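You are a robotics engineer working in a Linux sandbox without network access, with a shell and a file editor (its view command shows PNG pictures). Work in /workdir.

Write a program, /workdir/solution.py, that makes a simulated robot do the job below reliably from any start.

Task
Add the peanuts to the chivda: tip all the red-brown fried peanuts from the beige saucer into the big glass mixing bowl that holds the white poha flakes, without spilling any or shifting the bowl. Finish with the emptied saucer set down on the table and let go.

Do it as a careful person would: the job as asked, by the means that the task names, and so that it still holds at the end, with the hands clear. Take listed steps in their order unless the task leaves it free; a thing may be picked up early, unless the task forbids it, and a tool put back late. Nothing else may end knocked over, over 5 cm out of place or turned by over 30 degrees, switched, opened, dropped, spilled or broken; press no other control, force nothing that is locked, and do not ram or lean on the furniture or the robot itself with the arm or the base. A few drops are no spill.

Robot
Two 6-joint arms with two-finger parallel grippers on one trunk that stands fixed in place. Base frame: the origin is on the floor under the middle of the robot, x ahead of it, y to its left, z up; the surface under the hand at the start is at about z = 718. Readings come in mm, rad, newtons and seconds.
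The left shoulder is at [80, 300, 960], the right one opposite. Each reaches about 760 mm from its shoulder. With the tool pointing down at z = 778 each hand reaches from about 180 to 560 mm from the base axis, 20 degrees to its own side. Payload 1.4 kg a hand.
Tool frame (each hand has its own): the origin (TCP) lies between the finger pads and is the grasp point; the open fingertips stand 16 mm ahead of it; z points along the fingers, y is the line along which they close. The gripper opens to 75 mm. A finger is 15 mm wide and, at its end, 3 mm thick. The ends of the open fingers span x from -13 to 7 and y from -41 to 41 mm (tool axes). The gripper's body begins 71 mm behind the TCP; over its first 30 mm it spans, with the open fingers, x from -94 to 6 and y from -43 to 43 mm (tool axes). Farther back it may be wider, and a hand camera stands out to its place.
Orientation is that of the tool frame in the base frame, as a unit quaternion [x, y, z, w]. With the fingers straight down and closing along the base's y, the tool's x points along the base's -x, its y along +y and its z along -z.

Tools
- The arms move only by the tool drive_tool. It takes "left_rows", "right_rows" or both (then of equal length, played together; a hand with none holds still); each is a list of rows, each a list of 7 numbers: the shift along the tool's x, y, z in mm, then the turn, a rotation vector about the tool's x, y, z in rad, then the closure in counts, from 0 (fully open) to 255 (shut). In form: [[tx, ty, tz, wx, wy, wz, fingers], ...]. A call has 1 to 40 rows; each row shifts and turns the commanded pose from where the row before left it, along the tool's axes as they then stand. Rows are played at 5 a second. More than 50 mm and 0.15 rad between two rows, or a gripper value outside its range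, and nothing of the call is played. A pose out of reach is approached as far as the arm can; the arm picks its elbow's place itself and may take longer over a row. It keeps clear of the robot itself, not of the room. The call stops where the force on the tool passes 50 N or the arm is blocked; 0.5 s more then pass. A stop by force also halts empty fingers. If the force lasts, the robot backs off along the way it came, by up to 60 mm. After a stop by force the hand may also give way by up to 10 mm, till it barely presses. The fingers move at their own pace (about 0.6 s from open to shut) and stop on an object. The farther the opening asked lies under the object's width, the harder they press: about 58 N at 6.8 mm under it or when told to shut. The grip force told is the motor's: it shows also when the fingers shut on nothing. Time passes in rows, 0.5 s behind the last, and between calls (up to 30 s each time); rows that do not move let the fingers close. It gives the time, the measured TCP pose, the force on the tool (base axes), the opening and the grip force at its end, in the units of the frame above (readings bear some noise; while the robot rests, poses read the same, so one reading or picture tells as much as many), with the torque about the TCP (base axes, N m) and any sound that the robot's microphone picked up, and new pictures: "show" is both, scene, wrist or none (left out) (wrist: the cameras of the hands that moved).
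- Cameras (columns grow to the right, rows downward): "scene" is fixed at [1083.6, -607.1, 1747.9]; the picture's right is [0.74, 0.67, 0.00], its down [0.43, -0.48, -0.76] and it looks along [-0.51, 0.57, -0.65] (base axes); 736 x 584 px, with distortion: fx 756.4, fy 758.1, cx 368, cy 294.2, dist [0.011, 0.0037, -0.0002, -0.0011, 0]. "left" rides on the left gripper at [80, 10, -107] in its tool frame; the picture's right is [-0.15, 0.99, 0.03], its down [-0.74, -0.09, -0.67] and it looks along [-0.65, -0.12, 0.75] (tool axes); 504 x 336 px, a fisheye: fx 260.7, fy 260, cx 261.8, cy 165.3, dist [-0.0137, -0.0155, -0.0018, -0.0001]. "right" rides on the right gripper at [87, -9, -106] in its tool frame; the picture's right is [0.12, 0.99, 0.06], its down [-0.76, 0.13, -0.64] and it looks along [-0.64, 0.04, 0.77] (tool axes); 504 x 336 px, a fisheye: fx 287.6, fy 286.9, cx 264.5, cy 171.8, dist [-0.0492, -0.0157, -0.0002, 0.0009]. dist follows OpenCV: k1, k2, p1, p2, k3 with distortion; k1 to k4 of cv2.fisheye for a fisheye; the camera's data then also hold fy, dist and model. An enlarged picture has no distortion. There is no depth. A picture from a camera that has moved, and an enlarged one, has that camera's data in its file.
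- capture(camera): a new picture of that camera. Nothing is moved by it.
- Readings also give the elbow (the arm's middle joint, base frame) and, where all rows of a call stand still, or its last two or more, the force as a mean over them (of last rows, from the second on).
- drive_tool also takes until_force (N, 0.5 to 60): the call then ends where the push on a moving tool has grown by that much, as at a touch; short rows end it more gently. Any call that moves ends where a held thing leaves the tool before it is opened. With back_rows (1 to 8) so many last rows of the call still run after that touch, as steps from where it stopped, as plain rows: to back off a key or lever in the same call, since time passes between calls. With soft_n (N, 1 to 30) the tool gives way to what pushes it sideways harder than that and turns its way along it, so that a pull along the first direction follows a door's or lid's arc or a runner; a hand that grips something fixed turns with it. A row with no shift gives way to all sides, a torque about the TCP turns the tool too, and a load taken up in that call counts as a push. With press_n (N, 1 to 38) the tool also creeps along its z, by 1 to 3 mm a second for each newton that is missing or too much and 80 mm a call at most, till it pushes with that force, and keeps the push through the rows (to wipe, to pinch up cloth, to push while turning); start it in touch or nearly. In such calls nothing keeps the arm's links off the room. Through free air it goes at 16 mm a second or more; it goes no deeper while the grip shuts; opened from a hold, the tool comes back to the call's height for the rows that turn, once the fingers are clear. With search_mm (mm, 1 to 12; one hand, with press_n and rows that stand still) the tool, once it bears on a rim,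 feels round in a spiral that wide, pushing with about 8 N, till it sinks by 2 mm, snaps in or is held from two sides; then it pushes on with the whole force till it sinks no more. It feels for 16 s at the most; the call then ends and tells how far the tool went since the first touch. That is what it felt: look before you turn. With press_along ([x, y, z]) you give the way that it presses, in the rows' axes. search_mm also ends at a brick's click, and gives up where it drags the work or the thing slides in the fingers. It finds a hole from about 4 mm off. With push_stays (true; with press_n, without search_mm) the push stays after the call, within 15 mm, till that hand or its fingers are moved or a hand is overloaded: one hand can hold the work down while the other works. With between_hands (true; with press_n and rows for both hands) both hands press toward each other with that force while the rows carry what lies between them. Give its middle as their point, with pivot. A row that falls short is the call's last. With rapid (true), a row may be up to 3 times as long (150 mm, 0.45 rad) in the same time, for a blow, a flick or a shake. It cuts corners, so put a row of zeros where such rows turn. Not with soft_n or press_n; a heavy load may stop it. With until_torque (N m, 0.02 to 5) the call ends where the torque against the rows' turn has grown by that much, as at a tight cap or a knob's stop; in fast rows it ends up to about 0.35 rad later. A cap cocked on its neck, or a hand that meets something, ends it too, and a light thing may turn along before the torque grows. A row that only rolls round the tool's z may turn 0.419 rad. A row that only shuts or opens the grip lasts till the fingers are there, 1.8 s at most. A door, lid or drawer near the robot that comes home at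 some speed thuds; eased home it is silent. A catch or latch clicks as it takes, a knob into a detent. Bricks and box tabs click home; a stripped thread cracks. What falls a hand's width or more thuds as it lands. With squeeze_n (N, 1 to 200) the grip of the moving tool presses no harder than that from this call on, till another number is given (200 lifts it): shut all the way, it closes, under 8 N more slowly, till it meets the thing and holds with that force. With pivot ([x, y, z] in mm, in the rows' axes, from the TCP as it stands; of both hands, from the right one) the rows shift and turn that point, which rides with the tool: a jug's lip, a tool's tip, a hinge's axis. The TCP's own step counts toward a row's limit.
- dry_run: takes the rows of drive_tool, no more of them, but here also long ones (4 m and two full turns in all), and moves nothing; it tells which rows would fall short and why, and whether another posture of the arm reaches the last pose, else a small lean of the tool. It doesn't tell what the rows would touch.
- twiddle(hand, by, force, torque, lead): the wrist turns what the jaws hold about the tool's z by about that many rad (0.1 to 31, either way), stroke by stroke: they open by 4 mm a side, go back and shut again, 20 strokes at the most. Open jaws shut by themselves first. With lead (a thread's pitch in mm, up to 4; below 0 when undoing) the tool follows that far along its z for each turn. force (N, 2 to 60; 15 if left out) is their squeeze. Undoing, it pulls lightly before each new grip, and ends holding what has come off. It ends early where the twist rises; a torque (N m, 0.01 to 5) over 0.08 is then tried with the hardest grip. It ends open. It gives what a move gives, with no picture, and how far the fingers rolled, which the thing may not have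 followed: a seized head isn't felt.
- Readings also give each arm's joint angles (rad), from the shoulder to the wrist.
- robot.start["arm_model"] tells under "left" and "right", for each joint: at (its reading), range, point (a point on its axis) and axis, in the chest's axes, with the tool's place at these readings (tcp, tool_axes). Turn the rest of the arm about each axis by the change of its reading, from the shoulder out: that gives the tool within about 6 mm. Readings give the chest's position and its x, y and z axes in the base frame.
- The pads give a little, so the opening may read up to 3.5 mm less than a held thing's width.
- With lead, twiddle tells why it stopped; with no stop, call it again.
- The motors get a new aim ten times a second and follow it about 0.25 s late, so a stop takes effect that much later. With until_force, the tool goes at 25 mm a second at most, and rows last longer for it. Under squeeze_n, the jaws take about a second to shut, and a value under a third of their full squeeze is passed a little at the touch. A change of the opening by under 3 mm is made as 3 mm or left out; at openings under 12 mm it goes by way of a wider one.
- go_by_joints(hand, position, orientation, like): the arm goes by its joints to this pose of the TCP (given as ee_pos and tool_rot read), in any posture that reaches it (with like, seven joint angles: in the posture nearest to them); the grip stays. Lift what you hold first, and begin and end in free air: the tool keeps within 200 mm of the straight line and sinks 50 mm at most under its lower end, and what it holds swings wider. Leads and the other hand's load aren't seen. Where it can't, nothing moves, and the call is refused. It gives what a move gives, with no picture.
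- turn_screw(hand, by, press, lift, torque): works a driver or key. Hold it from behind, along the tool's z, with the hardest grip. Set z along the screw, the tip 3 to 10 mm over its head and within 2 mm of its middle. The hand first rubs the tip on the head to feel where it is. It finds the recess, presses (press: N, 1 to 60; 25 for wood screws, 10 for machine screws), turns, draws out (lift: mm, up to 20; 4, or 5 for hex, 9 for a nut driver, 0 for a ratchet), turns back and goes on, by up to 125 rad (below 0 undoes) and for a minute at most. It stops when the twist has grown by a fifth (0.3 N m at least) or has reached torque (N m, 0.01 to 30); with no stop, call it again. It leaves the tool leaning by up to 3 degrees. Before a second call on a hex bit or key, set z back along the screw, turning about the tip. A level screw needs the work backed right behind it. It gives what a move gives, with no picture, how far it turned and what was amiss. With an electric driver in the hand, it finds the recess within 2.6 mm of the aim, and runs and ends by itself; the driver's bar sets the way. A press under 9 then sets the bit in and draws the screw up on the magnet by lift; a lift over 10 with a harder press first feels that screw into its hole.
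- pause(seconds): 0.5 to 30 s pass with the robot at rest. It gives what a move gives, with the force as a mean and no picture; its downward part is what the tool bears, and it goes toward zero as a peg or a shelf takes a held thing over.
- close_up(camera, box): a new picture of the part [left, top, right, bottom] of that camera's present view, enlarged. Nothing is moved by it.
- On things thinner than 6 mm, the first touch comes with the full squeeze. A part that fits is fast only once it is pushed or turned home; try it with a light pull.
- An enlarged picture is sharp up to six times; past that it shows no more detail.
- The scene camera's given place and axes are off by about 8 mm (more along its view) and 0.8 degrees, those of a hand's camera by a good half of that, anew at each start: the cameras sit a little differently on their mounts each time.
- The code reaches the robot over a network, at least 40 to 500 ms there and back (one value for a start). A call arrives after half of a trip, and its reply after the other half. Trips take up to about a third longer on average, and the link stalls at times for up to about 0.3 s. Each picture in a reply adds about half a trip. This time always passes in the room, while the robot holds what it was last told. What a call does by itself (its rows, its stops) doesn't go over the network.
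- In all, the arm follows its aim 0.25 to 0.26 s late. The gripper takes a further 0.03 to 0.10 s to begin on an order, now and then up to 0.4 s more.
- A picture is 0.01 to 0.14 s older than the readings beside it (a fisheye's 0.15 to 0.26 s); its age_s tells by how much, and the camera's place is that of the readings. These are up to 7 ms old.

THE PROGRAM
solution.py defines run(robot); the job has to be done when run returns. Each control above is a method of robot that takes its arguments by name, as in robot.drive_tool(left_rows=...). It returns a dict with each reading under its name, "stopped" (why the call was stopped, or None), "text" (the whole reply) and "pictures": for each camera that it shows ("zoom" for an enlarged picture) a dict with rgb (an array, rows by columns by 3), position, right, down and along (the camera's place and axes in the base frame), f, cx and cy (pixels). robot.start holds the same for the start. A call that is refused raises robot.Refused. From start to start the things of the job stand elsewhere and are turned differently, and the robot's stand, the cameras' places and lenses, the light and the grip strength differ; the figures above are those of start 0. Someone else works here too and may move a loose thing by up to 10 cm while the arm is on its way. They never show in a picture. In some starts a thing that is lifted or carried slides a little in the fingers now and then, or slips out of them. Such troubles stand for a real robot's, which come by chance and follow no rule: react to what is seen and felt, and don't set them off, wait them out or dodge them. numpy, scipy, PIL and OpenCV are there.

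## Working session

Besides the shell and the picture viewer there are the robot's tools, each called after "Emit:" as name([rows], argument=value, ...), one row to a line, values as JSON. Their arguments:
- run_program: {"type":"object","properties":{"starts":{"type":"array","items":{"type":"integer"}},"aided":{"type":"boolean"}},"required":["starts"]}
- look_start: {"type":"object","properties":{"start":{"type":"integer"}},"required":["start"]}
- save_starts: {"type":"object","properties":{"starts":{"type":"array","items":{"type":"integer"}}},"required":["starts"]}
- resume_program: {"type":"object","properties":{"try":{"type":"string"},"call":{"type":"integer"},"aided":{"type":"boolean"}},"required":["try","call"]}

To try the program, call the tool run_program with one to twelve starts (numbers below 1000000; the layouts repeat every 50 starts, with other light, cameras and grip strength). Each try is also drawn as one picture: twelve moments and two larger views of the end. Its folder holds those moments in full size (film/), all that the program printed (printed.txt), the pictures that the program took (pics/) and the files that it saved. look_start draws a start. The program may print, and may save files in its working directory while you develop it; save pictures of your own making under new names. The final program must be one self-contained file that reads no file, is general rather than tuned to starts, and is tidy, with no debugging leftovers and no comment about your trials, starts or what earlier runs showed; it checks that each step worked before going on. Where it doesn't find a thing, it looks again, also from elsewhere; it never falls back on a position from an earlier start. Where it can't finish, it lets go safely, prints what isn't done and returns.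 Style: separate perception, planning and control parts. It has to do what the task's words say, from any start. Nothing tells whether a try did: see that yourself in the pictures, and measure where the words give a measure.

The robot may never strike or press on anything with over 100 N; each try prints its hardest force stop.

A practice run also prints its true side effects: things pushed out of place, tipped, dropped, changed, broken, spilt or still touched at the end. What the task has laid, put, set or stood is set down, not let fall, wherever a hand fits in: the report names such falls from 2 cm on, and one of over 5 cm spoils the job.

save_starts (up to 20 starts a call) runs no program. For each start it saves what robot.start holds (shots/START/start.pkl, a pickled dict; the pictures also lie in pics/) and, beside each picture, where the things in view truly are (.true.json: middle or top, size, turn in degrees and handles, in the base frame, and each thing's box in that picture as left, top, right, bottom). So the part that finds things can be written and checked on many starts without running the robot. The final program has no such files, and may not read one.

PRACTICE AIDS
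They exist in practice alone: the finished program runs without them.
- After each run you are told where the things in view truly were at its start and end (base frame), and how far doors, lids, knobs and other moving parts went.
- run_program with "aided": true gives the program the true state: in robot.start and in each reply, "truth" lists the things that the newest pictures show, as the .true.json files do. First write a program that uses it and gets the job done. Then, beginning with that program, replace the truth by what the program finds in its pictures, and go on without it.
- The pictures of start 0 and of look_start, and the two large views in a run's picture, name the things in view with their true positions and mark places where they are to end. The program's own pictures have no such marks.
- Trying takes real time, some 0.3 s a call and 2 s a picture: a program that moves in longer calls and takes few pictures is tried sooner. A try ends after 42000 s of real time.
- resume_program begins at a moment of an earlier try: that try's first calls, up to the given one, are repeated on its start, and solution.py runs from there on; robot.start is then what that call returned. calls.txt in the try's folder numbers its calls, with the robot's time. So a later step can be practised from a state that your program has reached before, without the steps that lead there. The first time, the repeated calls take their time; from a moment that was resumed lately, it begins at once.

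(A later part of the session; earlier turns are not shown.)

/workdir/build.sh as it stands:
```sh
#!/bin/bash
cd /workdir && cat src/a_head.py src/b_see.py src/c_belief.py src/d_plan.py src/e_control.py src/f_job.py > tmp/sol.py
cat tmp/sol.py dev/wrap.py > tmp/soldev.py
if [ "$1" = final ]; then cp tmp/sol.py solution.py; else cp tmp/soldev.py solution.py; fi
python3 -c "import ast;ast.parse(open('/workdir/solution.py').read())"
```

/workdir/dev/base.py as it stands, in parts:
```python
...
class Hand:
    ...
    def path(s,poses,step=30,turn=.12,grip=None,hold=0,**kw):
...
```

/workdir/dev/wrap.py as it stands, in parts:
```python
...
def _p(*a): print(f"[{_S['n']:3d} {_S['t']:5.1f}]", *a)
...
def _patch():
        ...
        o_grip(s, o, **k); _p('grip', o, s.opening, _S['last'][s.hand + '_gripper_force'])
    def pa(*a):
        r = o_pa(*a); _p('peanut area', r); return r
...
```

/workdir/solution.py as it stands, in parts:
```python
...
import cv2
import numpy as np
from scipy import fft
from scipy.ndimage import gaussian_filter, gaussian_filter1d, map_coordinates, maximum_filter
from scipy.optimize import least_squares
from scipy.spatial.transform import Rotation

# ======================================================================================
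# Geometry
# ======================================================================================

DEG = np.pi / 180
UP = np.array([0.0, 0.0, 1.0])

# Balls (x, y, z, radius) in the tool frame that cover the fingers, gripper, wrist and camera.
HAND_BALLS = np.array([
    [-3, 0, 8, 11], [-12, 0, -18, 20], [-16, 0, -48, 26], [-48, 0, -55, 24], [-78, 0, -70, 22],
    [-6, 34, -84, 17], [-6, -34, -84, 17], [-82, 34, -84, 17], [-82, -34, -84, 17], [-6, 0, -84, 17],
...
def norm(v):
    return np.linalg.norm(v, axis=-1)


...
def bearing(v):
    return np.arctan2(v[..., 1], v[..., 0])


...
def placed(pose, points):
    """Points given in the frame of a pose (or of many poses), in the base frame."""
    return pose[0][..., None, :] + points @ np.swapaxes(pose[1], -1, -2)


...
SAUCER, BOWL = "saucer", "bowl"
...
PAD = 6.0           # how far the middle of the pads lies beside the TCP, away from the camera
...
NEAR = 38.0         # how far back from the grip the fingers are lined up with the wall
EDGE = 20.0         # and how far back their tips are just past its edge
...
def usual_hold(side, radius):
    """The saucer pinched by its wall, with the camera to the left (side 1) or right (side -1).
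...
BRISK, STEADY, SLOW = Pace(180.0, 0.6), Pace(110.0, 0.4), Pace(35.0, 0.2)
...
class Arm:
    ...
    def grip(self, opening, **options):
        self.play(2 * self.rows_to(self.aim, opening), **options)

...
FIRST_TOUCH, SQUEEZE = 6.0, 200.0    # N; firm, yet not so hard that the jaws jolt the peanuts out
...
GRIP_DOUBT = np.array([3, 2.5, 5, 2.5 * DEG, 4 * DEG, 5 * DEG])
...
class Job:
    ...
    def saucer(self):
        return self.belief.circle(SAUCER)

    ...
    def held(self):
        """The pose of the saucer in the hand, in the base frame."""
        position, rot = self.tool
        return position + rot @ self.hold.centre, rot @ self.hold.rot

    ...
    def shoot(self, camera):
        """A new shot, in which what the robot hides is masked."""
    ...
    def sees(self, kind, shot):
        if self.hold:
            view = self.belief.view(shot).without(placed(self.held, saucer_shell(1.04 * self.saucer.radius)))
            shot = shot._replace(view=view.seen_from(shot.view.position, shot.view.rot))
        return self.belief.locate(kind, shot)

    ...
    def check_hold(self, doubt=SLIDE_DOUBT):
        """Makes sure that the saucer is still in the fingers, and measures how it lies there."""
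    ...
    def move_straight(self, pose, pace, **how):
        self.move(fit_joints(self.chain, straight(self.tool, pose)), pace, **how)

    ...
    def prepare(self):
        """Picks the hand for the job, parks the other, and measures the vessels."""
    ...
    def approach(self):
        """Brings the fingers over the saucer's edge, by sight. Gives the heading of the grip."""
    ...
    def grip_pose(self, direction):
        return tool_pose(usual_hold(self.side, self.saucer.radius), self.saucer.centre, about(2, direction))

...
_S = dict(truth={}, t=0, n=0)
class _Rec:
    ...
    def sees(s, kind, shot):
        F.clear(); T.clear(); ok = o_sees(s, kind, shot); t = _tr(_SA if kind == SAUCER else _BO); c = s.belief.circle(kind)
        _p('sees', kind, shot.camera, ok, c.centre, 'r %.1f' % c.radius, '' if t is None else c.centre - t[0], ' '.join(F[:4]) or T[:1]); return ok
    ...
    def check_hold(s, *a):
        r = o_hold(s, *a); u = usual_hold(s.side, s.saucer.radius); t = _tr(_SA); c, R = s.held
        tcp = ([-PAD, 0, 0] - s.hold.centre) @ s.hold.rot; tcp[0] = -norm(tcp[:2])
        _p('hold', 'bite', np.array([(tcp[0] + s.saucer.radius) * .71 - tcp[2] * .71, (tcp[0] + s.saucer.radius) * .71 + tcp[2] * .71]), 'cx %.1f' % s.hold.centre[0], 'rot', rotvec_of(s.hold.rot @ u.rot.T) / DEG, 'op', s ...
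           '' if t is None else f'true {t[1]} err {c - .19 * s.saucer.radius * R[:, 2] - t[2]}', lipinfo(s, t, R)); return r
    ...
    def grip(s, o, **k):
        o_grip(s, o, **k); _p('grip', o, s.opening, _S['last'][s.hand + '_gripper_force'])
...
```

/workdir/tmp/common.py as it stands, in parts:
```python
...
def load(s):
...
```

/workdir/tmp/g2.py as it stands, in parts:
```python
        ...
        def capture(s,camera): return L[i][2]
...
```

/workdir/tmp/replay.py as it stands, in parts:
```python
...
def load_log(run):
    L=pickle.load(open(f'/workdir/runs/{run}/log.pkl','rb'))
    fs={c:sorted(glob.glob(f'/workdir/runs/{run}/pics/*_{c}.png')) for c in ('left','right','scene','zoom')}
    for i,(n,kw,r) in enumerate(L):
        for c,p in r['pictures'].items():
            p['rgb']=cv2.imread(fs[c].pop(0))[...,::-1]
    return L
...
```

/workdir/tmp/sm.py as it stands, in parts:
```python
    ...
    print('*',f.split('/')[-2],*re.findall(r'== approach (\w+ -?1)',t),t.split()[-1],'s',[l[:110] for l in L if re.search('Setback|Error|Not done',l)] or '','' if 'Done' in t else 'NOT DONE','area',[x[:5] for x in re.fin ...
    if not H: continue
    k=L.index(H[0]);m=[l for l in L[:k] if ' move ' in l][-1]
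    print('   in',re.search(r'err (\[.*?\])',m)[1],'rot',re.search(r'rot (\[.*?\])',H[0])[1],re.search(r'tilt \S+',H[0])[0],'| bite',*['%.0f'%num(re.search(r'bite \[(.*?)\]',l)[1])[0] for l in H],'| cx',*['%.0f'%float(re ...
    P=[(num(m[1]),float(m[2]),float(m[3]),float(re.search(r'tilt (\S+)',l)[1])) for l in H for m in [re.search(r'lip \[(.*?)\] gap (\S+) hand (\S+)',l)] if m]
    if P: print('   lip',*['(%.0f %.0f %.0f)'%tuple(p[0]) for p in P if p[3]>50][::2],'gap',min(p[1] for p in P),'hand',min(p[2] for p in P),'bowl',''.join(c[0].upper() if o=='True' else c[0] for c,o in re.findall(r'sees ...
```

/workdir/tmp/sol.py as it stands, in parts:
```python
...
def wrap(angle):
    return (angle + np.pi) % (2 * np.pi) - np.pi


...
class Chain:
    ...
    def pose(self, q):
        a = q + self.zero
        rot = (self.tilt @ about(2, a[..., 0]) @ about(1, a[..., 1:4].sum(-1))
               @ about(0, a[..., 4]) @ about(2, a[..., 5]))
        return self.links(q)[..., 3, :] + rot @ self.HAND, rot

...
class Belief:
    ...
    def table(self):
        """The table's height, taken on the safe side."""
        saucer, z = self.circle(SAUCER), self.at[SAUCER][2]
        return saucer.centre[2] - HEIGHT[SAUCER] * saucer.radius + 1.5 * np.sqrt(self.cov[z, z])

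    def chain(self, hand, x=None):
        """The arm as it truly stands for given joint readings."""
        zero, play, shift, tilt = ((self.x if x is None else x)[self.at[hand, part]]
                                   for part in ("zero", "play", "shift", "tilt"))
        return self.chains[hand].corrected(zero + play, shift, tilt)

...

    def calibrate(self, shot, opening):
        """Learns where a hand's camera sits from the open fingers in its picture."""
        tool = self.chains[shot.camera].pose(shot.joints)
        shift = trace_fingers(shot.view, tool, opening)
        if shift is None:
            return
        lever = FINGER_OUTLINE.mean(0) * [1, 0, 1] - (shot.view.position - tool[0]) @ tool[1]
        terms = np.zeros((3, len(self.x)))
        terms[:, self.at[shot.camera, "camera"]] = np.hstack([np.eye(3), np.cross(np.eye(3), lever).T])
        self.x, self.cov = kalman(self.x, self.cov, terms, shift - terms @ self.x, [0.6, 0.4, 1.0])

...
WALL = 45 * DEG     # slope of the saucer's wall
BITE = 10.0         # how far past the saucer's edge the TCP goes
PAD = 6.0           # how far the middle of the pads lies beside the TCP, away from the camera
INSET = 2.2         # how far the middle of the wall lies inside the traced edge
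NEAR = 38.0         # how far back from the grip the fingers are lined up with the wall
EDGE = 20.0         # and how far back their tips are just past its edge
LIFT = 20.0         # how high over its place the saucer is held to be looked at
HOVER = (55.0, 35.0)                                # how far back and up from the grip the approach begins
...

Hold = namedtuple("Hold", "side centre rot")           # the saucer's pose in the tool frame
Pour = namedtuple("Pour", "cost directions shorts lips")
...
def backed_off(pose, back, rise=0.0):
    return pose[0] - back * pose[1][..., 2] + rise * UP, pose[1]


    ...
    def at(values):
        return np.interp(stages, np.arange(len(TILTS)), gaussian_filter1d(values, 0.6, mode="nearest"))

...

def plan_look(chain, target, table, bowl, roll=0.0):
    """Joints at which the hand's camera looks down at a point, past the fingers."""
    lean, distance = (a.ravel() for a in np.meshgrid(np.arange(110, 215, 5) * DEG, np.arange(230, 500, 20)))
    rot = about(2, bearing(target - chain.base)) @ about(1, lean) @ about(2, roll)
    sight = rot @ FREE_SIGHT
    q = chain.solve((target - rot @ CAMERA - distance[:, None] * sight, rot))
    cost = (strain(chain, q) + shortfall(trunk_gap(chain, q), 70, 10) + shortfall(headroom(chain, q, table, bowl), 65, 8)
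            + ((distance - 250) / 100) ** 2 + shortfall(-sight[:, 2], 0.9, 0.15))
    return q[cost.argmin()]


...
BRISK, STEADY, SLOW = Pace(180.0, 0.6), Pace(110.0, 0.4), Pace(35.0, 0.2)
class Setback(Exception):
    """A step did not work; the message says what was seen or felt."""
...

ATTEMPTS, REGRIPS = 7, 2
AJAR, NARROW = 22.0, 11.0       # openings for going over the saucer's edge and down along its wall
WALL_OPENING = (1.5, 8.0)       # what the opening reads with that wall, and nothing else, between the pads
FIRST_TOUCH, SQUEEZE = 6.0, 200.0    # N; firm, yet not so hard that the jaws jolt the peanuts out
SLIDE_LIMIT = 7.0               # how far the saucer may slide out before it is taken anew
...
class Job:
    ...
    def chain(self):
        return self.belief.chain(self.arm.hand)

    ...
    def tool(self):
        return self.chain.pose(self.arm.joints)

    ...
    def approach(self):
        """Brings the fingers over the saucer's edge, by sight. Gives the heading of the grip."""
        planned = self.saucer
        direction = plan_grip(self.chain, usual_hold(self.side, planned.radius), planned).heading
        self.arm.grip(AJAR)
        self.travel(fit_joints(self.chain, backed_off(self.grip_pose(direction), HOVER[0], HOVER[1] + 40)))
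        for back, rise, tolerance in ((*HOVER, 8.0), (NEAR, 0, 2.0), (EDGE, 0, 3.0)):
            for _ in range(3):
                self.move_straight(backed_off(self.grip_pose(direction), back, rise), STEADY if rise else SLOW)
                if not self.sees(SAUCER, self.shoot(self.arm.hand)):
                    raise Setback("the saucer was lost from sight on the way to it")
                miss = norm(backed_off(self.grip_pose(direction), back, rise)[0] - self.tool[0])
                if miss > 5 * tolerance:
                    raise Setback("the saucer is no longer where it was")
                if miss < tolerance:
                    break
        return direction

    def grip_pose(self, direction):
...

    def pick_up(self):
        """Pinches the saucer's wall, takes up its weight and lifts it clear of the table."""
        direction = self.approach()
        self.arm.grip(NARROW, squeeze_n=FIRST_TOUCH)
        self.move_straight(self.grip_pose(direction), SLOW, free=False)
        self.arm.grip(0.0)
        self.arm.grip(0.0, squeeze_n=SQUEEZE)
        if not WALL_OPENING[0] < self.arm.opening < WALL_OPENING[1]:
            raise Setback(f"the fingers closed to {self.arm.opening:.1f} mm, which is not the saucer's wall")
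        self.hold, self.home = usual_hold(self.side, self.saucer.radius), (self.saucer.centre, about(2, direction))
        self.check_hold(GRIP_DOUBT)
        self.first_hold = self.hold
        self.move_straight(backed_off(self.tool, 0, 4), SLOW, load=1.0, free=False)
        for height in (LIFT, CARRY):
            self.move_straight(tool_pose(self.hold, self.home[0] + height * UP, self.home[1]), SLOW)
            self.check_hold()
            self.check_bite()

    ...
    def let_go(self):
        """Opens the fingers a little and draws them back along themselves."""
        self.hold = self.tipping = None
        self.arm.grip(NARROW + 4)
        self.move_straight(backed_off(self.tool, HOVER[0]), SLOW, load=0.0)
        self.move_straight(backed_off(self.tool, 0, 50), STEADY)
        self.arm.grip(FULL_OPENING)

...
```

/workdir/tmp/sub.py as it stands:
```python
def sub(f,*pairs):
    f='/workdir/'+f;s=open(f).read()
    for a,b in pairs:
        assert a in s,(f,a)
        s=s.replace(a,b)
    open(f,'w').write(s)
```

View /workdir/tmp/m0.png

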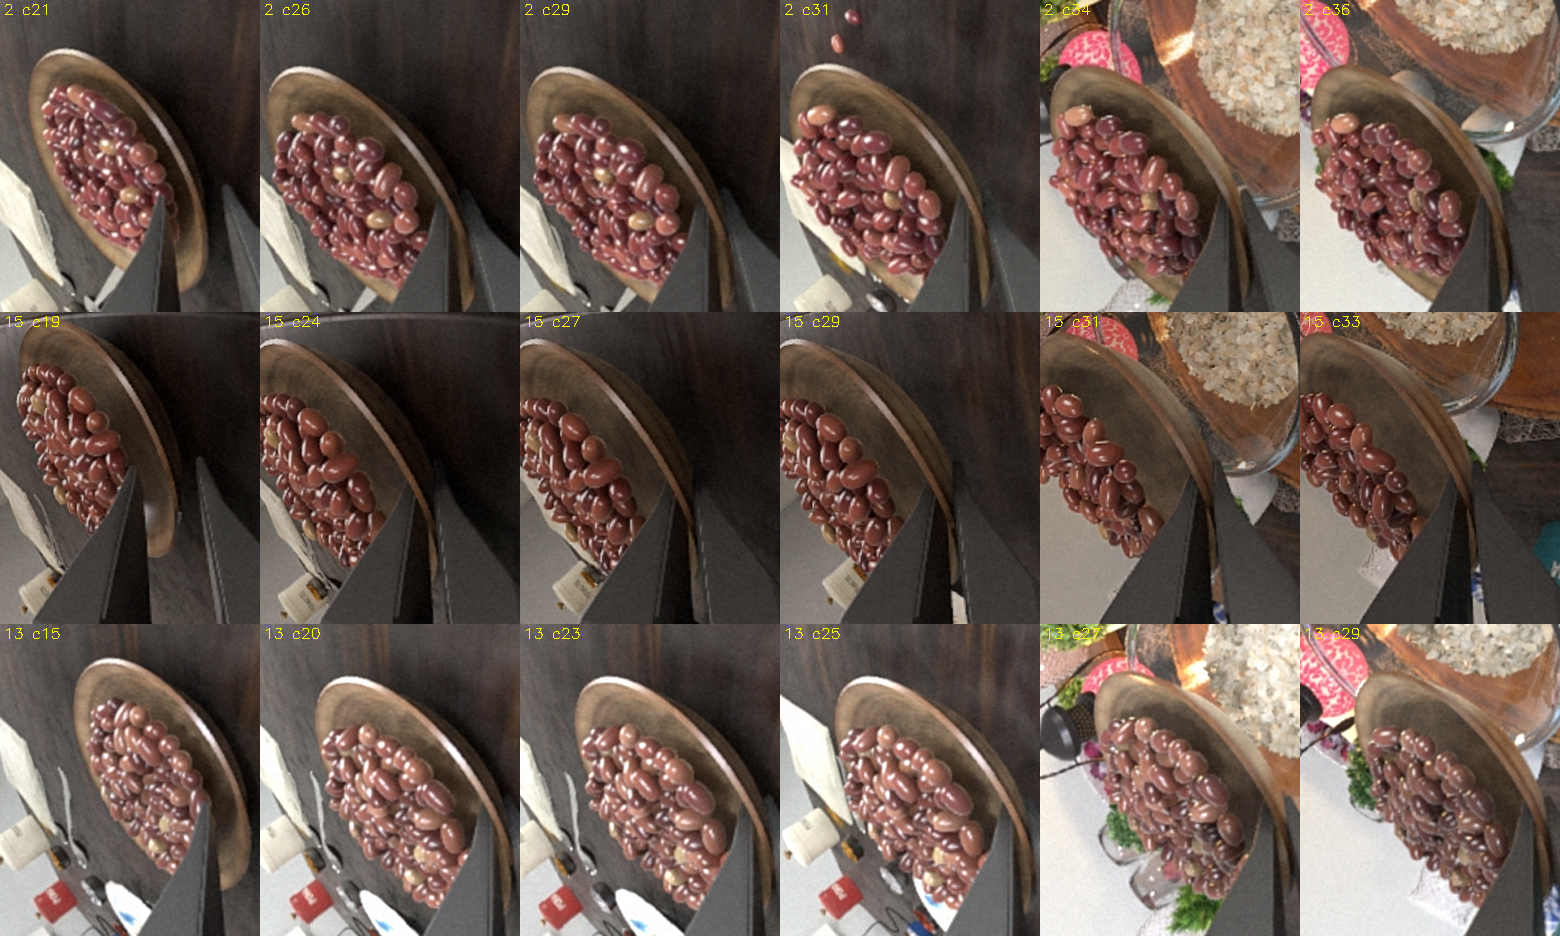

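```bash
cd /workdir && cat > tmp/mkre.py <<'E'
"""mkre.py SQUEEZE RUN:FIRST:LAST ...: solution.py that repeats the logged moves FIRST..LAST with another squeeze (picked by robot.start t)"""
import sys,pickle
sq=float(sys.argv[1]);P={}
for a in sys.argv[2:]:
    run,f,l=a.split(':');f,l=int(f),int(l);L=pickle.load(open(f'/workdir/runs/{run}/log.pkl','rb'))
    hand=[k for k in L[f][1] if k.endswith('_rows')][0][:-5]
    pos=[e for e in L[:f] if 't' in e[2]][-1][2][hand+'_ee_pos']
    P[a]=(hand,list(pos),[(n,kw) for n,kw,_ in L[f:l+1]])
open('/workdir/solution.py','w').write(f'''import numpy as np
P={P!r}
def run(robot):
    s=robot.start
    if 'left_ee_pos' not in s:
        c=list(s['pictures'])[0];key=min(P,key=lambda k:abs(np.linalg.norm(np.subtract(s['pictures'][c]['position'],P[k][1]))-135)+abs(s['pictures'][c]['position'][2]-P[k][1][2]-75))
    else: key=min(P,key=lambda k:np.linalg.norm(np.subtract(s[P[k][0]+'_ee_pos'],P[k][1])))
    hand,_,calls=P[key];out=[key]
    for n,kw in calls:
        if n=='drive_tool': kw=dict(kw,squeeze_n={sq})
        r=getattr(robot,n)(**kw)
        if n=='drive_tool':
            out.append((r[hand+'_opening'],r[hand+'_gripper_force'],(r['stopped'] or '')[:60]))
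            if r['stopped']: robot.capture(camera=hand);break
    print(out)
''')
E
grep -E 'Setback|hold' runs/034_start0/printed.txt | head -3 | cut -c1-60; python3 tmp/mkre.py 200 034_start15:28:28 034_start0:24:24; python3 - <<'E'
import pickle
L=pickle.load(open('/workdir/runs/034_start15/log.pkl','rb'));print(L[28][2]['text'][:700]);print(L[27][2].keys())
L=pickle.load(open('/workdir/runs/034_start0/log.pkl','rb'));print([i for i,e in enumerate(L) if e[2].get('stopped')])
E
```

```text
[ 20  35.5] hold bite [6.2 1.8] cx -6.6 rot [ 2.7  0.7 -0.7]
[ 23  41.0] hold bite [6.2 1.8] cx -6.6 rot [ 2.7  0.7 -0.7]
Setback: the left arm was stopped: stopped in row 14 (left h
t: 51.8
left_ee_pos: [328.2, -17.6, 869.5]
left_tool_rot: [0.009, 0.918, -0.387, 0.09]
left_contact_force: [-0.4, 0.0, 0.5]
left_ft_torque: [0.0, 0.03, 0.01]
left_opening: 0.0
left_gripper_force: 43.3
left_joint angles: [0.604, 0.333, 0.0, 2.166, -0.021, 1.051, 0.766]
left_elbow: [148.0, 239.0, 1209.0]
right_ee_pos: [334.8, -400.4, 1105.3]
right_tool_rot: [0.17, 0.954, -0.045, 0.242]
right_contact_force: [0.2, 0.6, -0.7]
right_ft_torque: [0.01, 0.01, 0.0]
right_opening: 74.9
right_gripper_force: 0.0
right_joint angles: [-0.349, -0.106, 0.0, 1.445, 1.306, 1.576, 0.003]
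right_elbow: [51.9, -297.0, 1222.1]
left joints allow a turn about the tool's z of: [2.967, -1.222]
chest position: [-0.1, 0.
dict_keys(['stopped', 'text', 'taken', 'truth', 'pictures'])
[24]
```

Emit:
resume_program(try="034_start15", call=27)

```text
start 15: the program ran to its end; ended at 51 s after 1 calls; force stops 0; side effects: spilled 8 ml or g; spilled 8 ml, and the words allow no drop; peanut plate is still touched; something was spilt; picture: runs/036_start15/film.png
truly, at the start (base frame, mm): saucer of fried peanuts middle [338.0, -68.0, 783.0], turned -7.0 degrees; glass mixing bowl middle [726.0, 164.0, 835.0], turned -142.0 degrees; saucer of chana dal middle [560.0, 437.0, 780.0], turned -85.0 degrees; spoon middle [606.0, -281.0, 778.0], turned 22.0 degrees; teaspoon middle [667.0, -337.0, 776.0], turned 1.0 degrees; napkin middle [669.0, -474.0, 771.0], its own corners [[563.0, -384.0, 770.0], [563.0, -390.0, 771.0], [570.0, -388.0, 772.0], [573.0, -385.0, 773.0]], 26% lying open; round wooden board middle [703.0, 162.0, 782.0], turned -85.0 degrees; steel snack bowl middle [530.0, 611.0, 790.0], turned -135.0 degrees; flowered plate middle [680.0, -106.0, 781.0], turned -57.0 degrees; steel snack bowl middle [647.0, 558.0, 790.0], turned -95.0 degrees; openwork place mat middle [723.0, 166.0, 770.0], turned -85.0 degrees; artificial fir tree middle [807.0, 325.0, 852.0], turned -85.0 degrees; chilli cup middle [789.0, -209.0, 780.0], turned -102.0 degrees; salt cup middle [802.0, -321.0, 780.0], turned -130.0 degrees; kitchen scale tare button middle [496.0, 723.0, 788.0], slid to -0.0 (shut 0.0, open 2.0)
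truly, at the end (base frame, mm): saucer of fried peanuts middle [336.0, -66.0, 849.0], turned -5.0 degrees; glass mixing bowl middle [726.0, 164.0, 835.0], turned -142.0 degrees; flowered plate middle [680.0, -106.0, 781.0], turned -57.0 degrees; spoon middle [606.0, -281.0, 778.0], turned 22.0 degrees; round wooden board middle [703.0, 162.0, 782.0], turned -85.0 degrees; openwork place mat middle [723.0, 166.0, 770.0], turned -85.0 degrees
truly, parts that move: kitchen scale tare button slides from 0 (shut) to 2 (open) mm: -0 at the start, -0 to -0 on the way, -0 at the end
['034_start15:28:28', (4.6, 57.2, '')]
```

```bash
cd /workdir && cat > dev/facet.py <<'E'

def _run(robot):
    global BITE
    job = Job(robot); job.prepare(); BITE = 0.0
    globals().update(NEAR=28.0, EDGE=10.0)
    d0 = job.approach()
    for BITE, hs in ((0.0, np.arange(0, 48, 3.0)), (9.0, np.arange(45, -1, -3.0))):
      out = []
      for dh in hs:
        d = d0 + job.side * dh * DEG
        job.arm.grip(13); job.move_straight(job.grip_pose(d), SLOW, free=False)
        job.sees(SAUCER, job.shoot(job.arm.hand)); job.move_straight(job.grip_pose(d), SLOW, free=False)
        job.arm.grip(0.0, squeeze_n=6); o1 = job.arm.opening; job.arm.grip(0.0, squeeze_n=25); o2 = job.arm.opening
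        job.hold = usual_hold(job.side, job.saucer.radius); job.check_hold(GRIP_DOUBT); t = _S['truth'][_SA]
        tcp = ([-PAD, 0, 0] - job.hold.centre) @ job.hold.rot
        az = bearing(placed(job.tool, np.array([[-PAD, 0, 0]]))[0] - job.held[0]) / DEG
        print('G %.0f' % ((az - t['turn']) % 360), o1, o2, 'tilt', t.get('tilt'), 'cx %.0f' % job.hold.centre[0], 'bite %.0f' % ((job.saucer.radius - norm(tcp[:2]) - tcp[2]) * .71)); job.hold = None
E
python3 - <<'E'
import pickle
L=pickle.load(open('/workdir/runs/034_start15/log.pkl','rb'));print([t for t in L[27][2]['truth'] if 'peanut' in t['name']])
E
./build.sh && cat dev/facet.py >> solution.py
```

```text
[{'name': 'saucer of fried peanuts', 'centre': [339.0, -66.0, 803.0], 'size': [138.0, 138.0, 28.0], 'yaw': -3.0, 'tilt': 2, 'foot_top_z': [786.0, 820.0]}]
```

Emit:
run_program(starts=[4], aided=true)

```text
start 4: the program ran to its end; ended at 41 s after 26 calls; force stops 0; side effects: peanut plate is still touched; picture: runs/037_start4/film.png
truly, at the start (base frame, mm): saucer of fried peanuts middle [368.0, -110.0, 823.0], turned 158.0 degrees; glass mixing bowl middle [708.0, 60.0, 879.0], turned 140.0 degrees; spoon middle [571.0, -329.0, 818.0], turned -19.0 degrees; saucer of chana dal middle [579.0, 415.0, 820.0], turned -63.0 degrees; teaspoon middle [546.0, -439.0, 815.0], turned -5.0 degrees; flowered plate middle [630.0, -181.0, 820.0], turned -65.0 degrees; napkin middle [563.0, -573.0, 810.0], its own corners [[462.0, -461.0, 808.0], [462.0, -467.0, 810.0], [470.0, -466.0, 811.0], [474.0, -463.0, 812.0]], 26% lying open; steel snack bowl middle [563.0, 587.0, 830.0], turned -102.0 degrees; round wooden board middle [695.0, 103.0, 821.0], turned -93.0 degrees;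 salt cup middle [745.0, -391.0, 820.0], turned -108.0 degrees; chilli cup middle [770.0, -245.0, 820.0], turned -105.0 degrees; turmeric cup middle [732.0, -478.0, 820.0], turned -43.0 degrees; openwork place mat middle [717.0, 104.0, 809.0], turned -93.0 degrees; steel snack bowl middle [725.0, 560.0, 830.0], turned -127.0 degrees; artificial spider plant middle [798.0, -123.0, 910.0], turned -93.0 degrees; kitchen scale tare button middle [562.0, 698.0, 828.0], slid to -0.0 (shut 0.0, open 2.0)
truly, at the end (base frame, mm): saucer of fried peanuts middle [368.0, -110.0, 824.0], turned 158.0 degrees; glass mixing bowl middle [708.0, 60.0, 879.0], turned 140.0 degrees; flowered plate middle [630.0, -181.0, 820.0], turned -65.0 degrees; teaspoon middle [546.0, -439.0, 815.0], turned -5.0 degrees; round wooden board middle [695.0, 103.0, 821.0], turned -93.0 degrees; spoon middle [571.0, -329.0, 818.0], turned -19.0 degrees; napkin middle [563.0, -573.0, 810.0], its own corners [[462.0, -461.0, 808.0], [462.0, -467.0, 810.0], [470.0, -466.0, 811.0], [474.0, -463.0, 812.0]], 26% lying open; openwork place mat middle [717.0, 104.0, 809.0], turned -93.0 degrees; artificial spider plant middle [798.0, -123.0, 910.0], turned -93.0 degrees
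truly, parts that move: kitchen scale tare button slides from 0 (shut) to 2 (open) mm: -0 at the start, -0 to -0 on the way, -0 at the end
                                                                                                                                                                                                                                                                                                                                                                                                                                                                                                                                                                                                                                                                                                                                                                                                                                                                                                                                                                                                                                                                                                                                                                                                                                                                                                                                                                                                                                                                                                                                                                                                                                                                                                                                                                                                                                                                                                                                                                                                                                                                                                                                                                                                                                                                                                                                                     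                                                                                                                                                                                                                                      end 41.1
```

```bash
cd /workdir && grep -E '^G|Error' runs/037*/printed.txt
```

```text
KeyError: 'turn'
```

```bash
cd /workdir && sed -i "s/t\['turn'\]/t['yaw']/" dev/facet.py && ./build.sh && cat dev/facet.py >> solution.py
```

```text
(no output)
```

Emit:
run_program(starts=[4], aided=true)

```text
start 4: the program ran to its end; ended at 270 s after 243 calls; force stops 0; side effects: peanut plate is still touched; picture: runs/038_start4/film.png
truly, at the start (base frame, mm): saucer of fried peanuts middle [368.0, -110.0, 823.0], turned 158.0 degrees; glass mixing bowl middle [708.0, 60.0, 879.0], turned 140.0 degrees; spoon middle [571.0, -329.0, 818.0], turned -19.0 degrees; saucer of chana dal middle [579.0, 415.0, 820.0], turned -63.0 degrees; teaspoon middle [546.0, -439.0, 815.0], turned -5.0 degrees; flowered plate middle [630.0, -181.0, 820.0], turned -65.0 degrees; napkin middle [563.0, -573.0, 810.0], its own corners [[462.0, -461.0, 808.0], [462.0, -467.0, 810.0], [470.0, -466.0, 811.0], [474.0, -463.0, 812.0]], 26% lying open; steel snack bowl middle [563.0, 587.0, 830.0], turned -102.0 degrees; round wooden board middle [695.0, 103.0, 821.0], turned -93.0 degrees; salt cup middle [745.0, -391.0, 820.0], turned -108.0 degrees; chilli cup middle [770.0, -245.0, 820.0], turned -105.0 degrees; turmeric cup middle [732.0, -478.0, 820.0], turned -43.0 degrees; openwork place mat middle [717.0, 104.0, 809.0], turned -93.0 degrees; steel snack bowl middle [725.0, 560.0, 830.0], turned -127.0 degrees; artificial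 spider plant middle [798.0, -123.0, 910.0], turned -93.0 degrees; kitchen scale tare button middle [562.0, 698.0, 828.0], slid to -0.0 (shut 0.0, open 2.0)
truly, at the end (base frame, mm): saucer of fried peanuts middle [387.0, -120.0, 824.0], turned 178.0 degrees; glass mixing bowl middle [708.0, 60.0, 879.0], turned 140.0 degrees; flowered plate middle [630.0, -181.0, 820.0], turned -65.0 degrees; spoon middle [571.0, -329.0, 818.0], turned -19.0 degrees; teaspoon middle [546.0, -439.0, 815.0], turned -5.0 degrees; round wooden board middle [695.0, 103.0, 821.0], turned -93.0 degrees; napkin middle [563.0, -573.0, 810.0], its own corners [[462.0, -461.0, 808.0], [462.0, -467.0, 810.0], [470.0, -466.0, 811.0], [474.0, -463.0, 812.0]], 26% lying open; openwork place mat middle [717.0, 104.0, 809.0], turned -93.0 degrees; artificial spider plant middle [798.0, -123.0, 910.0], turned -93.0 degrees
truly, parts that move: kitchen scale tare button slides from 0 (shut) to 2 (open) mm: -0 at the start, -0 to -0 on the way, -0 at the end
                                                                                                                                                                                                                                                                                                                                                                                                                                                                                                                                                                                                                                                                                                                                                                                                                                                                                                                                                                                                                                                                                                                                                                                                                                                                                                                                                                                                    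                                                                                                                                                                                                                                                                                                                                                                                                                                                                                                                                                                                                                                                                                                                                                                                                                                                                                                                                                                                                                                                                                                                                                                                      end 269.8
```

```bash
cd /workdir && grep -E '^G|Error|Setb' runs/038*/printed.txt | cut -c1-100
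```

```text
G 312 5.6 5.2 tilt 2 cx -6 bite -3
G 309 5.2 4.5 tilt 2 cx -7 bite -3
G 305 4.5 3.8 tilt 2 cx -6 bite 0
G 301 4.5 4.5 tilt 1 cx -3 bite 1
G 299 5.6 5.2 tilt 1 cx -4 bite -2
G 296 5.9 5.6 tilt 2 cx -5 bite -2
G 292 5.9 5.6 tilt 2 cx -6 bite -0
G 289 5.6 5.2 tilt 1 cx -5 bite -3
G 284 4.5 4.2 tilt 2 cx -6 bite -2
G 280 4.2 3.8 tilt 1 cx -5 bite -2
G 278 4.2 4.2 tilt 1 cx -3 bite -5
G 276 5.2 5.2 tilt 1 cx -5 bite -2
G 272 5.6 5.6 tilt 1 cx -5 bite -2
G 269 5.6 5.6 tilt 1 cx -4 bite -4
G 267 5.9 5.6 tilt 2 cx -7 bite -3
G 264 5.2 4.9 tilt 1 cx -7 bite -3
G 264 5.6 5.2 tilt 1 cx -7 bite 6
G 266 5.9 5.6 tilt 1 cx -8 bite 6
G 270 5.9 5.9 tilt 2 cx -8 bite 7
G 269 5.9 5.9 tilt 2 cx -7 bite 6
G 272 5.9 5.9 tilt 2 cx -8 bite 6
G 275 5.9 5.9 tilt 2 cx -9 bite 9
G 276 5.9 5.9 tilt 2 cx -10 bite 11
G 278 5.9 5.6 tilt 2 cx -9 bite 8
G 278 5.9 5.6 tilt 3 cx -8 bite 10
G 281 5.6 5.2 tilt 2 cx -10 bite 8
G 283 5.2 4.9 tilt 2 cx -9 bite 9
G 285 5.6 5.6 tilt 1 cx -8 bite 7
G 288 5.9 5.6 tilt 2 cx -9 bite 9
G 292 6.3 5.9 tilt 2 cx -9 bite 9
G 293 6.3 5.9 tilt 2 cx -9 bite 9
G 296 6.3 5.9 tilt 2 cx -9 bite 10
```

```bash
cd /workdir && python3 tmp/sm.py 017 018 019 020 | grep -v '^   lip' | sed -E 's/\[.Setback.*area/SB area/; s/ +/ /g; s/in \[.*tilt [0-9.]+ //' | cut -c1-200; grep -h "SQUEEZE =" runs/01[789]_start0/solution.py | cut -c1-50
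```

```text
* 017_start0 85.0 s NOT DONE area []
* 018_start0 left -1 126.4 s area ['0.0']
 | bite -2 -2 -10 -15 -19 -21 -21 -21 -20 -20 -20 -20 -22 | cx | op 3.5 3.1 2.8
* 018_start15 left -1 136.4 s area ['0.0']
 | bite 3 5 3 -2 -2 -2 -6 -4 -4 -4 -6 -8 -14 | cx | op 4.6 3.4 3.1
* 018_start2 left -1 139.9 s area ['0.0']
 | bite 8 4 -6 -5 -5 -6 -7 -7 -10 -10 -10 -10 -6 | cx | op 4.9 4.1
* 018_start23 left -1 132.9 s area ['0.0']
 | bite 2 3 4 -0 -2 -2 -2 -4 -4 -6 -4 -5 -4 | cx | op 5.0 4.0 3.6
* 019_start0 left -1 125.4 s area ['0.0']
 | bite -6 -6 -10 -11 -11 -11 -11 -11 -11 -11 -10 -10 -15 | cx -2 -2 -2 -0 -0 -0 -0 -0 -0 -0 2 2 2 | op 3.5
* 019_start15 left -1 135.8 s area ['0.0']
 | bite -1 -2 -1 -1 -3 -2 -4 -4 -4 -4 -4 -4 -3 | cx -2 -5 -6 -6 -5 -5 -4 -6 -6 -3 -3 -3 -2 | op 4.8 4.6 4.1
* 019_start2 left -1 139.5 s area ['0.0']
 | bite 5 5 -7 -7 -11 -11 -15 -14 -12 -15 -15 -16 -18 | cx -6 -6 -2 -2 -0 -0 -1 2 0 3 3 18 18 | op 5.2 3.8 3.6 3.4
* 019_start23 left -1 48.8 s ["ValueError: non-broadcastable output operand with shape (1,1) doesn't match the broadcast shape (6,6)"] NOT DONE area []
 | bite 2 2 | cx -1 -1 | op 5.0
* 020_start10 left 1 160.0 s area ['0.0']
 | bite -4 -4 -4 -5 -5 -3 -3 -4 -4 -6 -6 -6 -7 -7 | cx -2 -2 -2 -2 -2 -2 -2 -3 -3 -2 -2 -2 -3 -3 | op 4.0
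* 020_start13 left -1 left -1 left -1 left -1 282.6 s SB area ['0.0']
 | bite -2 -3 -3 -3 -3 -4 -4 -7 -7 -7 -8 -12 -12 -12 -12 -12 -10 -10 -10 -11 -11 | cx -3 -1 -3 -4 -4 -3 -3 -4 -4 -4 -5 -4 -4 -4 -4 -4 -4 -4 -3 -3 -3 | op 4.9 4.2
* 020_start17 left 1 133.9 s area ['0.0']
 | bite -2 -2 -4 -2 0 -1 -1 -1 -1 -1 -2 -2 -2 0 | cx -7 -7 -7 -7 -6 -6 -6 -6 -6 -6 -6 -6 -6 -6 | op 3.7
* 020_start18 left -1 128.2 s SB area ['0.0']
 | bite 0 0 0 -6 -8 -9 -9 -9 -9 -9 -9 -11 -13 | cx -6 -6 -6 -3 -2 -1 -1 -1 -1 -1 -1 -1 -1 | op 4.4 3.8
* 020_start19 left -1 130.7 s area ['0.0']
 | bite -5 -5 -5 -7 -4 -3 -4 -5 -5 -5 -2 -2 -5 -6 | cx -3 -3 -3 -3 -6 -7 -5 -6 -6 -6 -5 -5 -6 -4 | op 4.8 4.6
* 020_start2 left -1 144.9 s area ['0.0']
 | bite 4 4 3 -2 -3 1 -2 -2 -2 -4 -5 -5 -4 -4 | cx -5 -5 -4 -5 -7 -6 -6 -6 -6 -2 -3 -3 1 1 | op 5.0 4.1 3.8 3.6
* 020_start20 left -1 left -1 left -1 260.2 s SB area ['0.0']
 | bite -4 -11 -16 -15 11 7 4 0 -3 -3 -2 -6 -8 -1 -8 -8 -5 -5 -8 -8 -8 -8 -10 | cx -3 -3 -4 -4 -2 -2 -2 -1 -4 -3 -4 -3 -6 -2 -5 -5 -3 -3 -1 -1 -1 -0 3 | op 5.0 4.3 3.6 4.6
* 020_start22 left -1 153.7 s area ['0.0']
 | bite 5 5 5 6 4 3 0 0 1 1 1 1 1 1 | cx -5 -5 -5 -4 -4 -5 -5 -5 -4 -4 -4 -4 -4 -4 | op 4.2 4.0
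* 020_start23 left -1 137.7 s area ['0.0']
 | bite 0 2 -1 -1 -1 -1 -4 -4 -3 -3 -3 -3 -3 -3 | cx -1 -3 -1 -3 -3 -3 1 1 2 2 2 2 2 2 | op 5.0 4.6
* 020_start26 left 1 131.0 s area ['0.0']
 | bite 8 8 8 8 9 9 10 10 10 10 10 7 8 7 | cx -4 -4 -4 -6 -7 -7 -7 -7 -7 -7 -7 -5 -6 -4 | op 5.0 4.8 4.6
* 020_start27 left -1 155.4 s area ['0.0']
 | bite 0 0 0 0 -3 -3 -3 -1 -0 -2 -2 -2 -3 -0 | cx -2 -2 -2 -2 -3 -3 -3 -0 -2 -1 -2 -2 -2 -2 | op 5.3 5.1
* 020_start6 left 1 131.6 s area ['0.0']
 | bite 0 0 0 -2 1 3 3 3 3 3 3 3 3 4 | cx -2 -2 -2 -5 -3 -2 -2 -2 -2 -2 -2 -2 -1 0 | op 5.0 4.7
SQUEEZE = 20.0
```

```bash
cd /workdir && cat tmp/sub.py && python3 - <<'E'
import sys;sys.path.insert(0,'tmp')
from sub import sub
sub('src/c_belief.py',
('''    def calibrate(self, shot, opening):''','''    def touched(self, kind):
        place = self.at[kind][:2]
        self.cov[place, place] += 3.0 ** 2

    def calibrate(self, shot, opening):'''))
sub('src/d_plan.py',
('BITE = 10.0         # how far past the saucer\'s edge the TCP goes','BITE = 3.0          # how far past the saucer\'s edge the TCP goes; any deeper, the fingertips pinch peanuts'),
('NEAR = 38.0 ','NEAR = 30.0 '),
('EDGE = 20.0         # and how far back their tips are just past its edge\n',''),
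('''Hold = namedtuple(''','''# To the fingers the wall is a ring of flats: their number, the opening (mm) on the middle of one,
# and how much wider that is toward the corner, where the squeeze bears on a wedge.
FLATS, FLAT_OPENING = 16, 3.75
WEDGE = np.array([0, 1.5, 3, 5, 7.5, 11.25]) * DEG, [0, 0.1, 0.5, 1.2, 1.55, 1.7]

Hold = namedtuple('''),
('''def plan_look(''','''def plan_seat(angles, openings):
    """From the openings felt at angles round the rim: how far round from the last the pads would lie flat (0: there)."""
    def wedge(offset):
        return np.interp(abs(wrap(offset * FLATS)) / FLATS, *WEDGE)

    steps = np.linspace(-np.pi, np.pi, 60, endpoint=False) / FLATS
    step, bias, slop, angle = np.ix_(steps, np.linspace(-0.9, 0.9, 19), np.linspace(-1.5, 1.5, 7) * DEG, angles - angles[-1])
    excess = wedge(angle + slop - step)
    fits = np.exp(-0.5 * ((FLAT_OPENING + bias + excess - openings) / 0.18) ** 2) + 0.01
    odds = fits[..., -1:] * fits[..., :-1].mean(2, keepdims=True).prod(3, keepdims=True) * np.exp(-0.5 * (bias / 0.3) ** 2)
    if np.sum(odds * excess[..., -1:]) < 0.3 * odds.sum():
        return 0.0
    return steps[np.argmin(np.minimum(wedge(steps[:, None] - steps), 0.8) @ odds.sum((1, 2, 3)))]


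def plan_look('''))
sub('src/f_job.py',
('ATTEMPTS, REGRIPS = 7, 2','ATTEMPTS, REGRIPS, PINCHES = 7, 2, 7'),
('AJAR, NARROW = 22.0, 11.0       # openings for going over the saucer\'s edge and down along its wall','AJAR = 15.0                     # the opening for going over the saucer\'s edge and along its wall'),
('SQUEEZE = 6.0, 200.0','SQUEEZE = 6.0, 30.0'),
('''        for back, rise, tolerance in ((*HOVER, 8.0), (NEAR, 0, 2.0), (EDGE, 0, 3.0)):
            for _ in range(3):
                self.move_straight(backed_off(self.grip_pose(direction), back, rise), STEADY if rise else SLOW)
                if not self.sees(SAUCER, self.shoot(self.arm.hand)):
                    raise Setback("the saucer was lost from sight on the way to it")
                miss = norm(backed_off(self.grip_pose(direction), back, rise)[0] - self.tool[0])
                if miss > 5 * tolerance:
                    raise Setback("the saucer is no longer where it was")
                if miss < tolerance:
                    break
        return direction
''','''        self.steer(direction, *HOVER, tolerance=8.0)
        self.steer(direction, NEAR)
        return direction

    def steer(self, direction, back=0.0, rise=0.0, tolerance=2.0):
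        """Takes the hand to a place back and up from the grip, and corrects it by what its camera shows."""
        for _ in range(3):
            self.move_straight(backed_off(self.grip_pose(direction), back, rise), STEADY if rise else SLOW)
            if not self.sees(SAUCER, self.shoot(self.arm.hand)):
                raise Setback("the saucer was lost from sight on the way to it")
            miss = norm(backed_off(self.grip_pose(direction), back, rise)[0] - self.tool[0])
            if miss > 5 * tolerance:
                raise Setback("the saucer is no longer where it was")
            if miss < tolerance:
                return
'''),
('''    def pick_up(self):
        """Pinches the saucer's wall, takes up its weight and lifts it clear of the table."""
        direction = self.approach()
        self.arm.grip(NARROW, squeeze_n=FIRST_TOUCH)
        self.move_straight(self.grip_pose(direction), SLOW, free=False)
        self.arm.grip(0.0)
        self.arm.grip(0.0, squeeze_n=SQUEEZE)
        if not WALL_OPENING[0] < self.arm.opening < WALL_OPENING[1]:
            raise Setback(f"the fingers closed to {self.arm.opening:.1f} mm, which is not the saucer's wall")
''','''    def pinch(self, direction):
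        self.steer(direction)
        self.arm.grip(0.0, squeeze_n=FIRST_TOUCH)
        self.arm.grip(0.0, squeeze_n=SQUEEZE)
        self.belief.touched(SAUCER)
        if not WALL_OPENING[0] < self.arm.opening < WALL_OPENING[1]:
            raise Setback(f"the fingers closed to {self.arm.opening:.1f} mm, which is not the saucer's wall")

    def seat(self, direction):
        """Pinches the wall at places along the rim till the pads lie flat on it. Gives the heading of that grip."""
        def angles():
            pads = placed(self.chain.pose(np.array(postures)), np.array([[-PAD, 0, 0]]))[:, 0]
            return bearing(self.saucer.centre - pads)

        postures, openings = [], []
        while True:
            self.pinch(direction)
            postures.append(self.arm.joints)
            openings.append(self.arm.opening)
            step = plan_seat(angles(), openings)
            if not step or len(openings) == PINCHES:
                return direction
            self.arm.grip(AJAR)
            self.sees(SAUCER, self.shoot(self.arm.hand))
            direction = angles()[-1] + step

    def pick_up(self):
        """Pinches the saucer's wall, takes up its weight and lifts it clear of the table."""
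        direction = self.seat(self.approach())
'''),
('self.arm.grip(NARROW + 4)','self.arm.grip(AJAR)'))
sub('dev/wrap.py',
("    def pa(*a):","""    o_seat = plan_seat
    def ps(a, o):
        r = o_seat(a, o); t = _S['truth'].get(_SA)
        _p('seat', o[-1], 'step %.1f' % (r / DEG), 'off %.1f' % ((a[-1] / DEG - t['yaw']) % 22.5 - 11.25) if t else ''); return r
    globals()['plan_seat'] = ps
    def pa(*a):"""))
sub('tmp/sm.py',("    if not H: continue\n","    print('   seat',*re.findall(r'\\] seat (\\S+)',t),'off',*re.findall(r' off (\\S+)',t))\n    if not H: continue\n"),
("    if P: print(","    if P and '-' not in sys.argv: print("))
E
./build.sh && cd tmp && OMP_NUM_THREADS=1 python3 - <<'E'
from sol import *
rng=np.random.default_rng(0);N=[];X=[]
for k in range(400):
    ph=rng.uniform(0,1);b=rng.normal(0,.25);q=rng.uniform(0,.36);a=[0.];o=[]
    while True:
        x=np.interp(abs(wrap((a[-1]-ph)*16))/16,*WEDGE);o.append(np.round((3.75+b+x-q)/.36)*.36+q);ph+=rng.normal(0,.5*DEG)
        s=plan_seat(np.array(a),o)
        if not s or len(o)==7: break
        a.append(a[-1]+s+rng.normal(0,.9*DEG))
    N.append(len(o));X.append(x)
print(np.bincount(N),np.percentile(X,[50,80,95,99]))
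E
```

```text
def sub(f,*pairs):
    f='/workdir/'+f;s=open(f).read()
    for a,b in pairs:
        assert a in s,(f,a)
        s=s.replace(a,b)
    open(f,'w').write(s)
[  0  97 117 142  35   8   1] [0.06871987 0.19816456 0.44443993 0.59317319]
```

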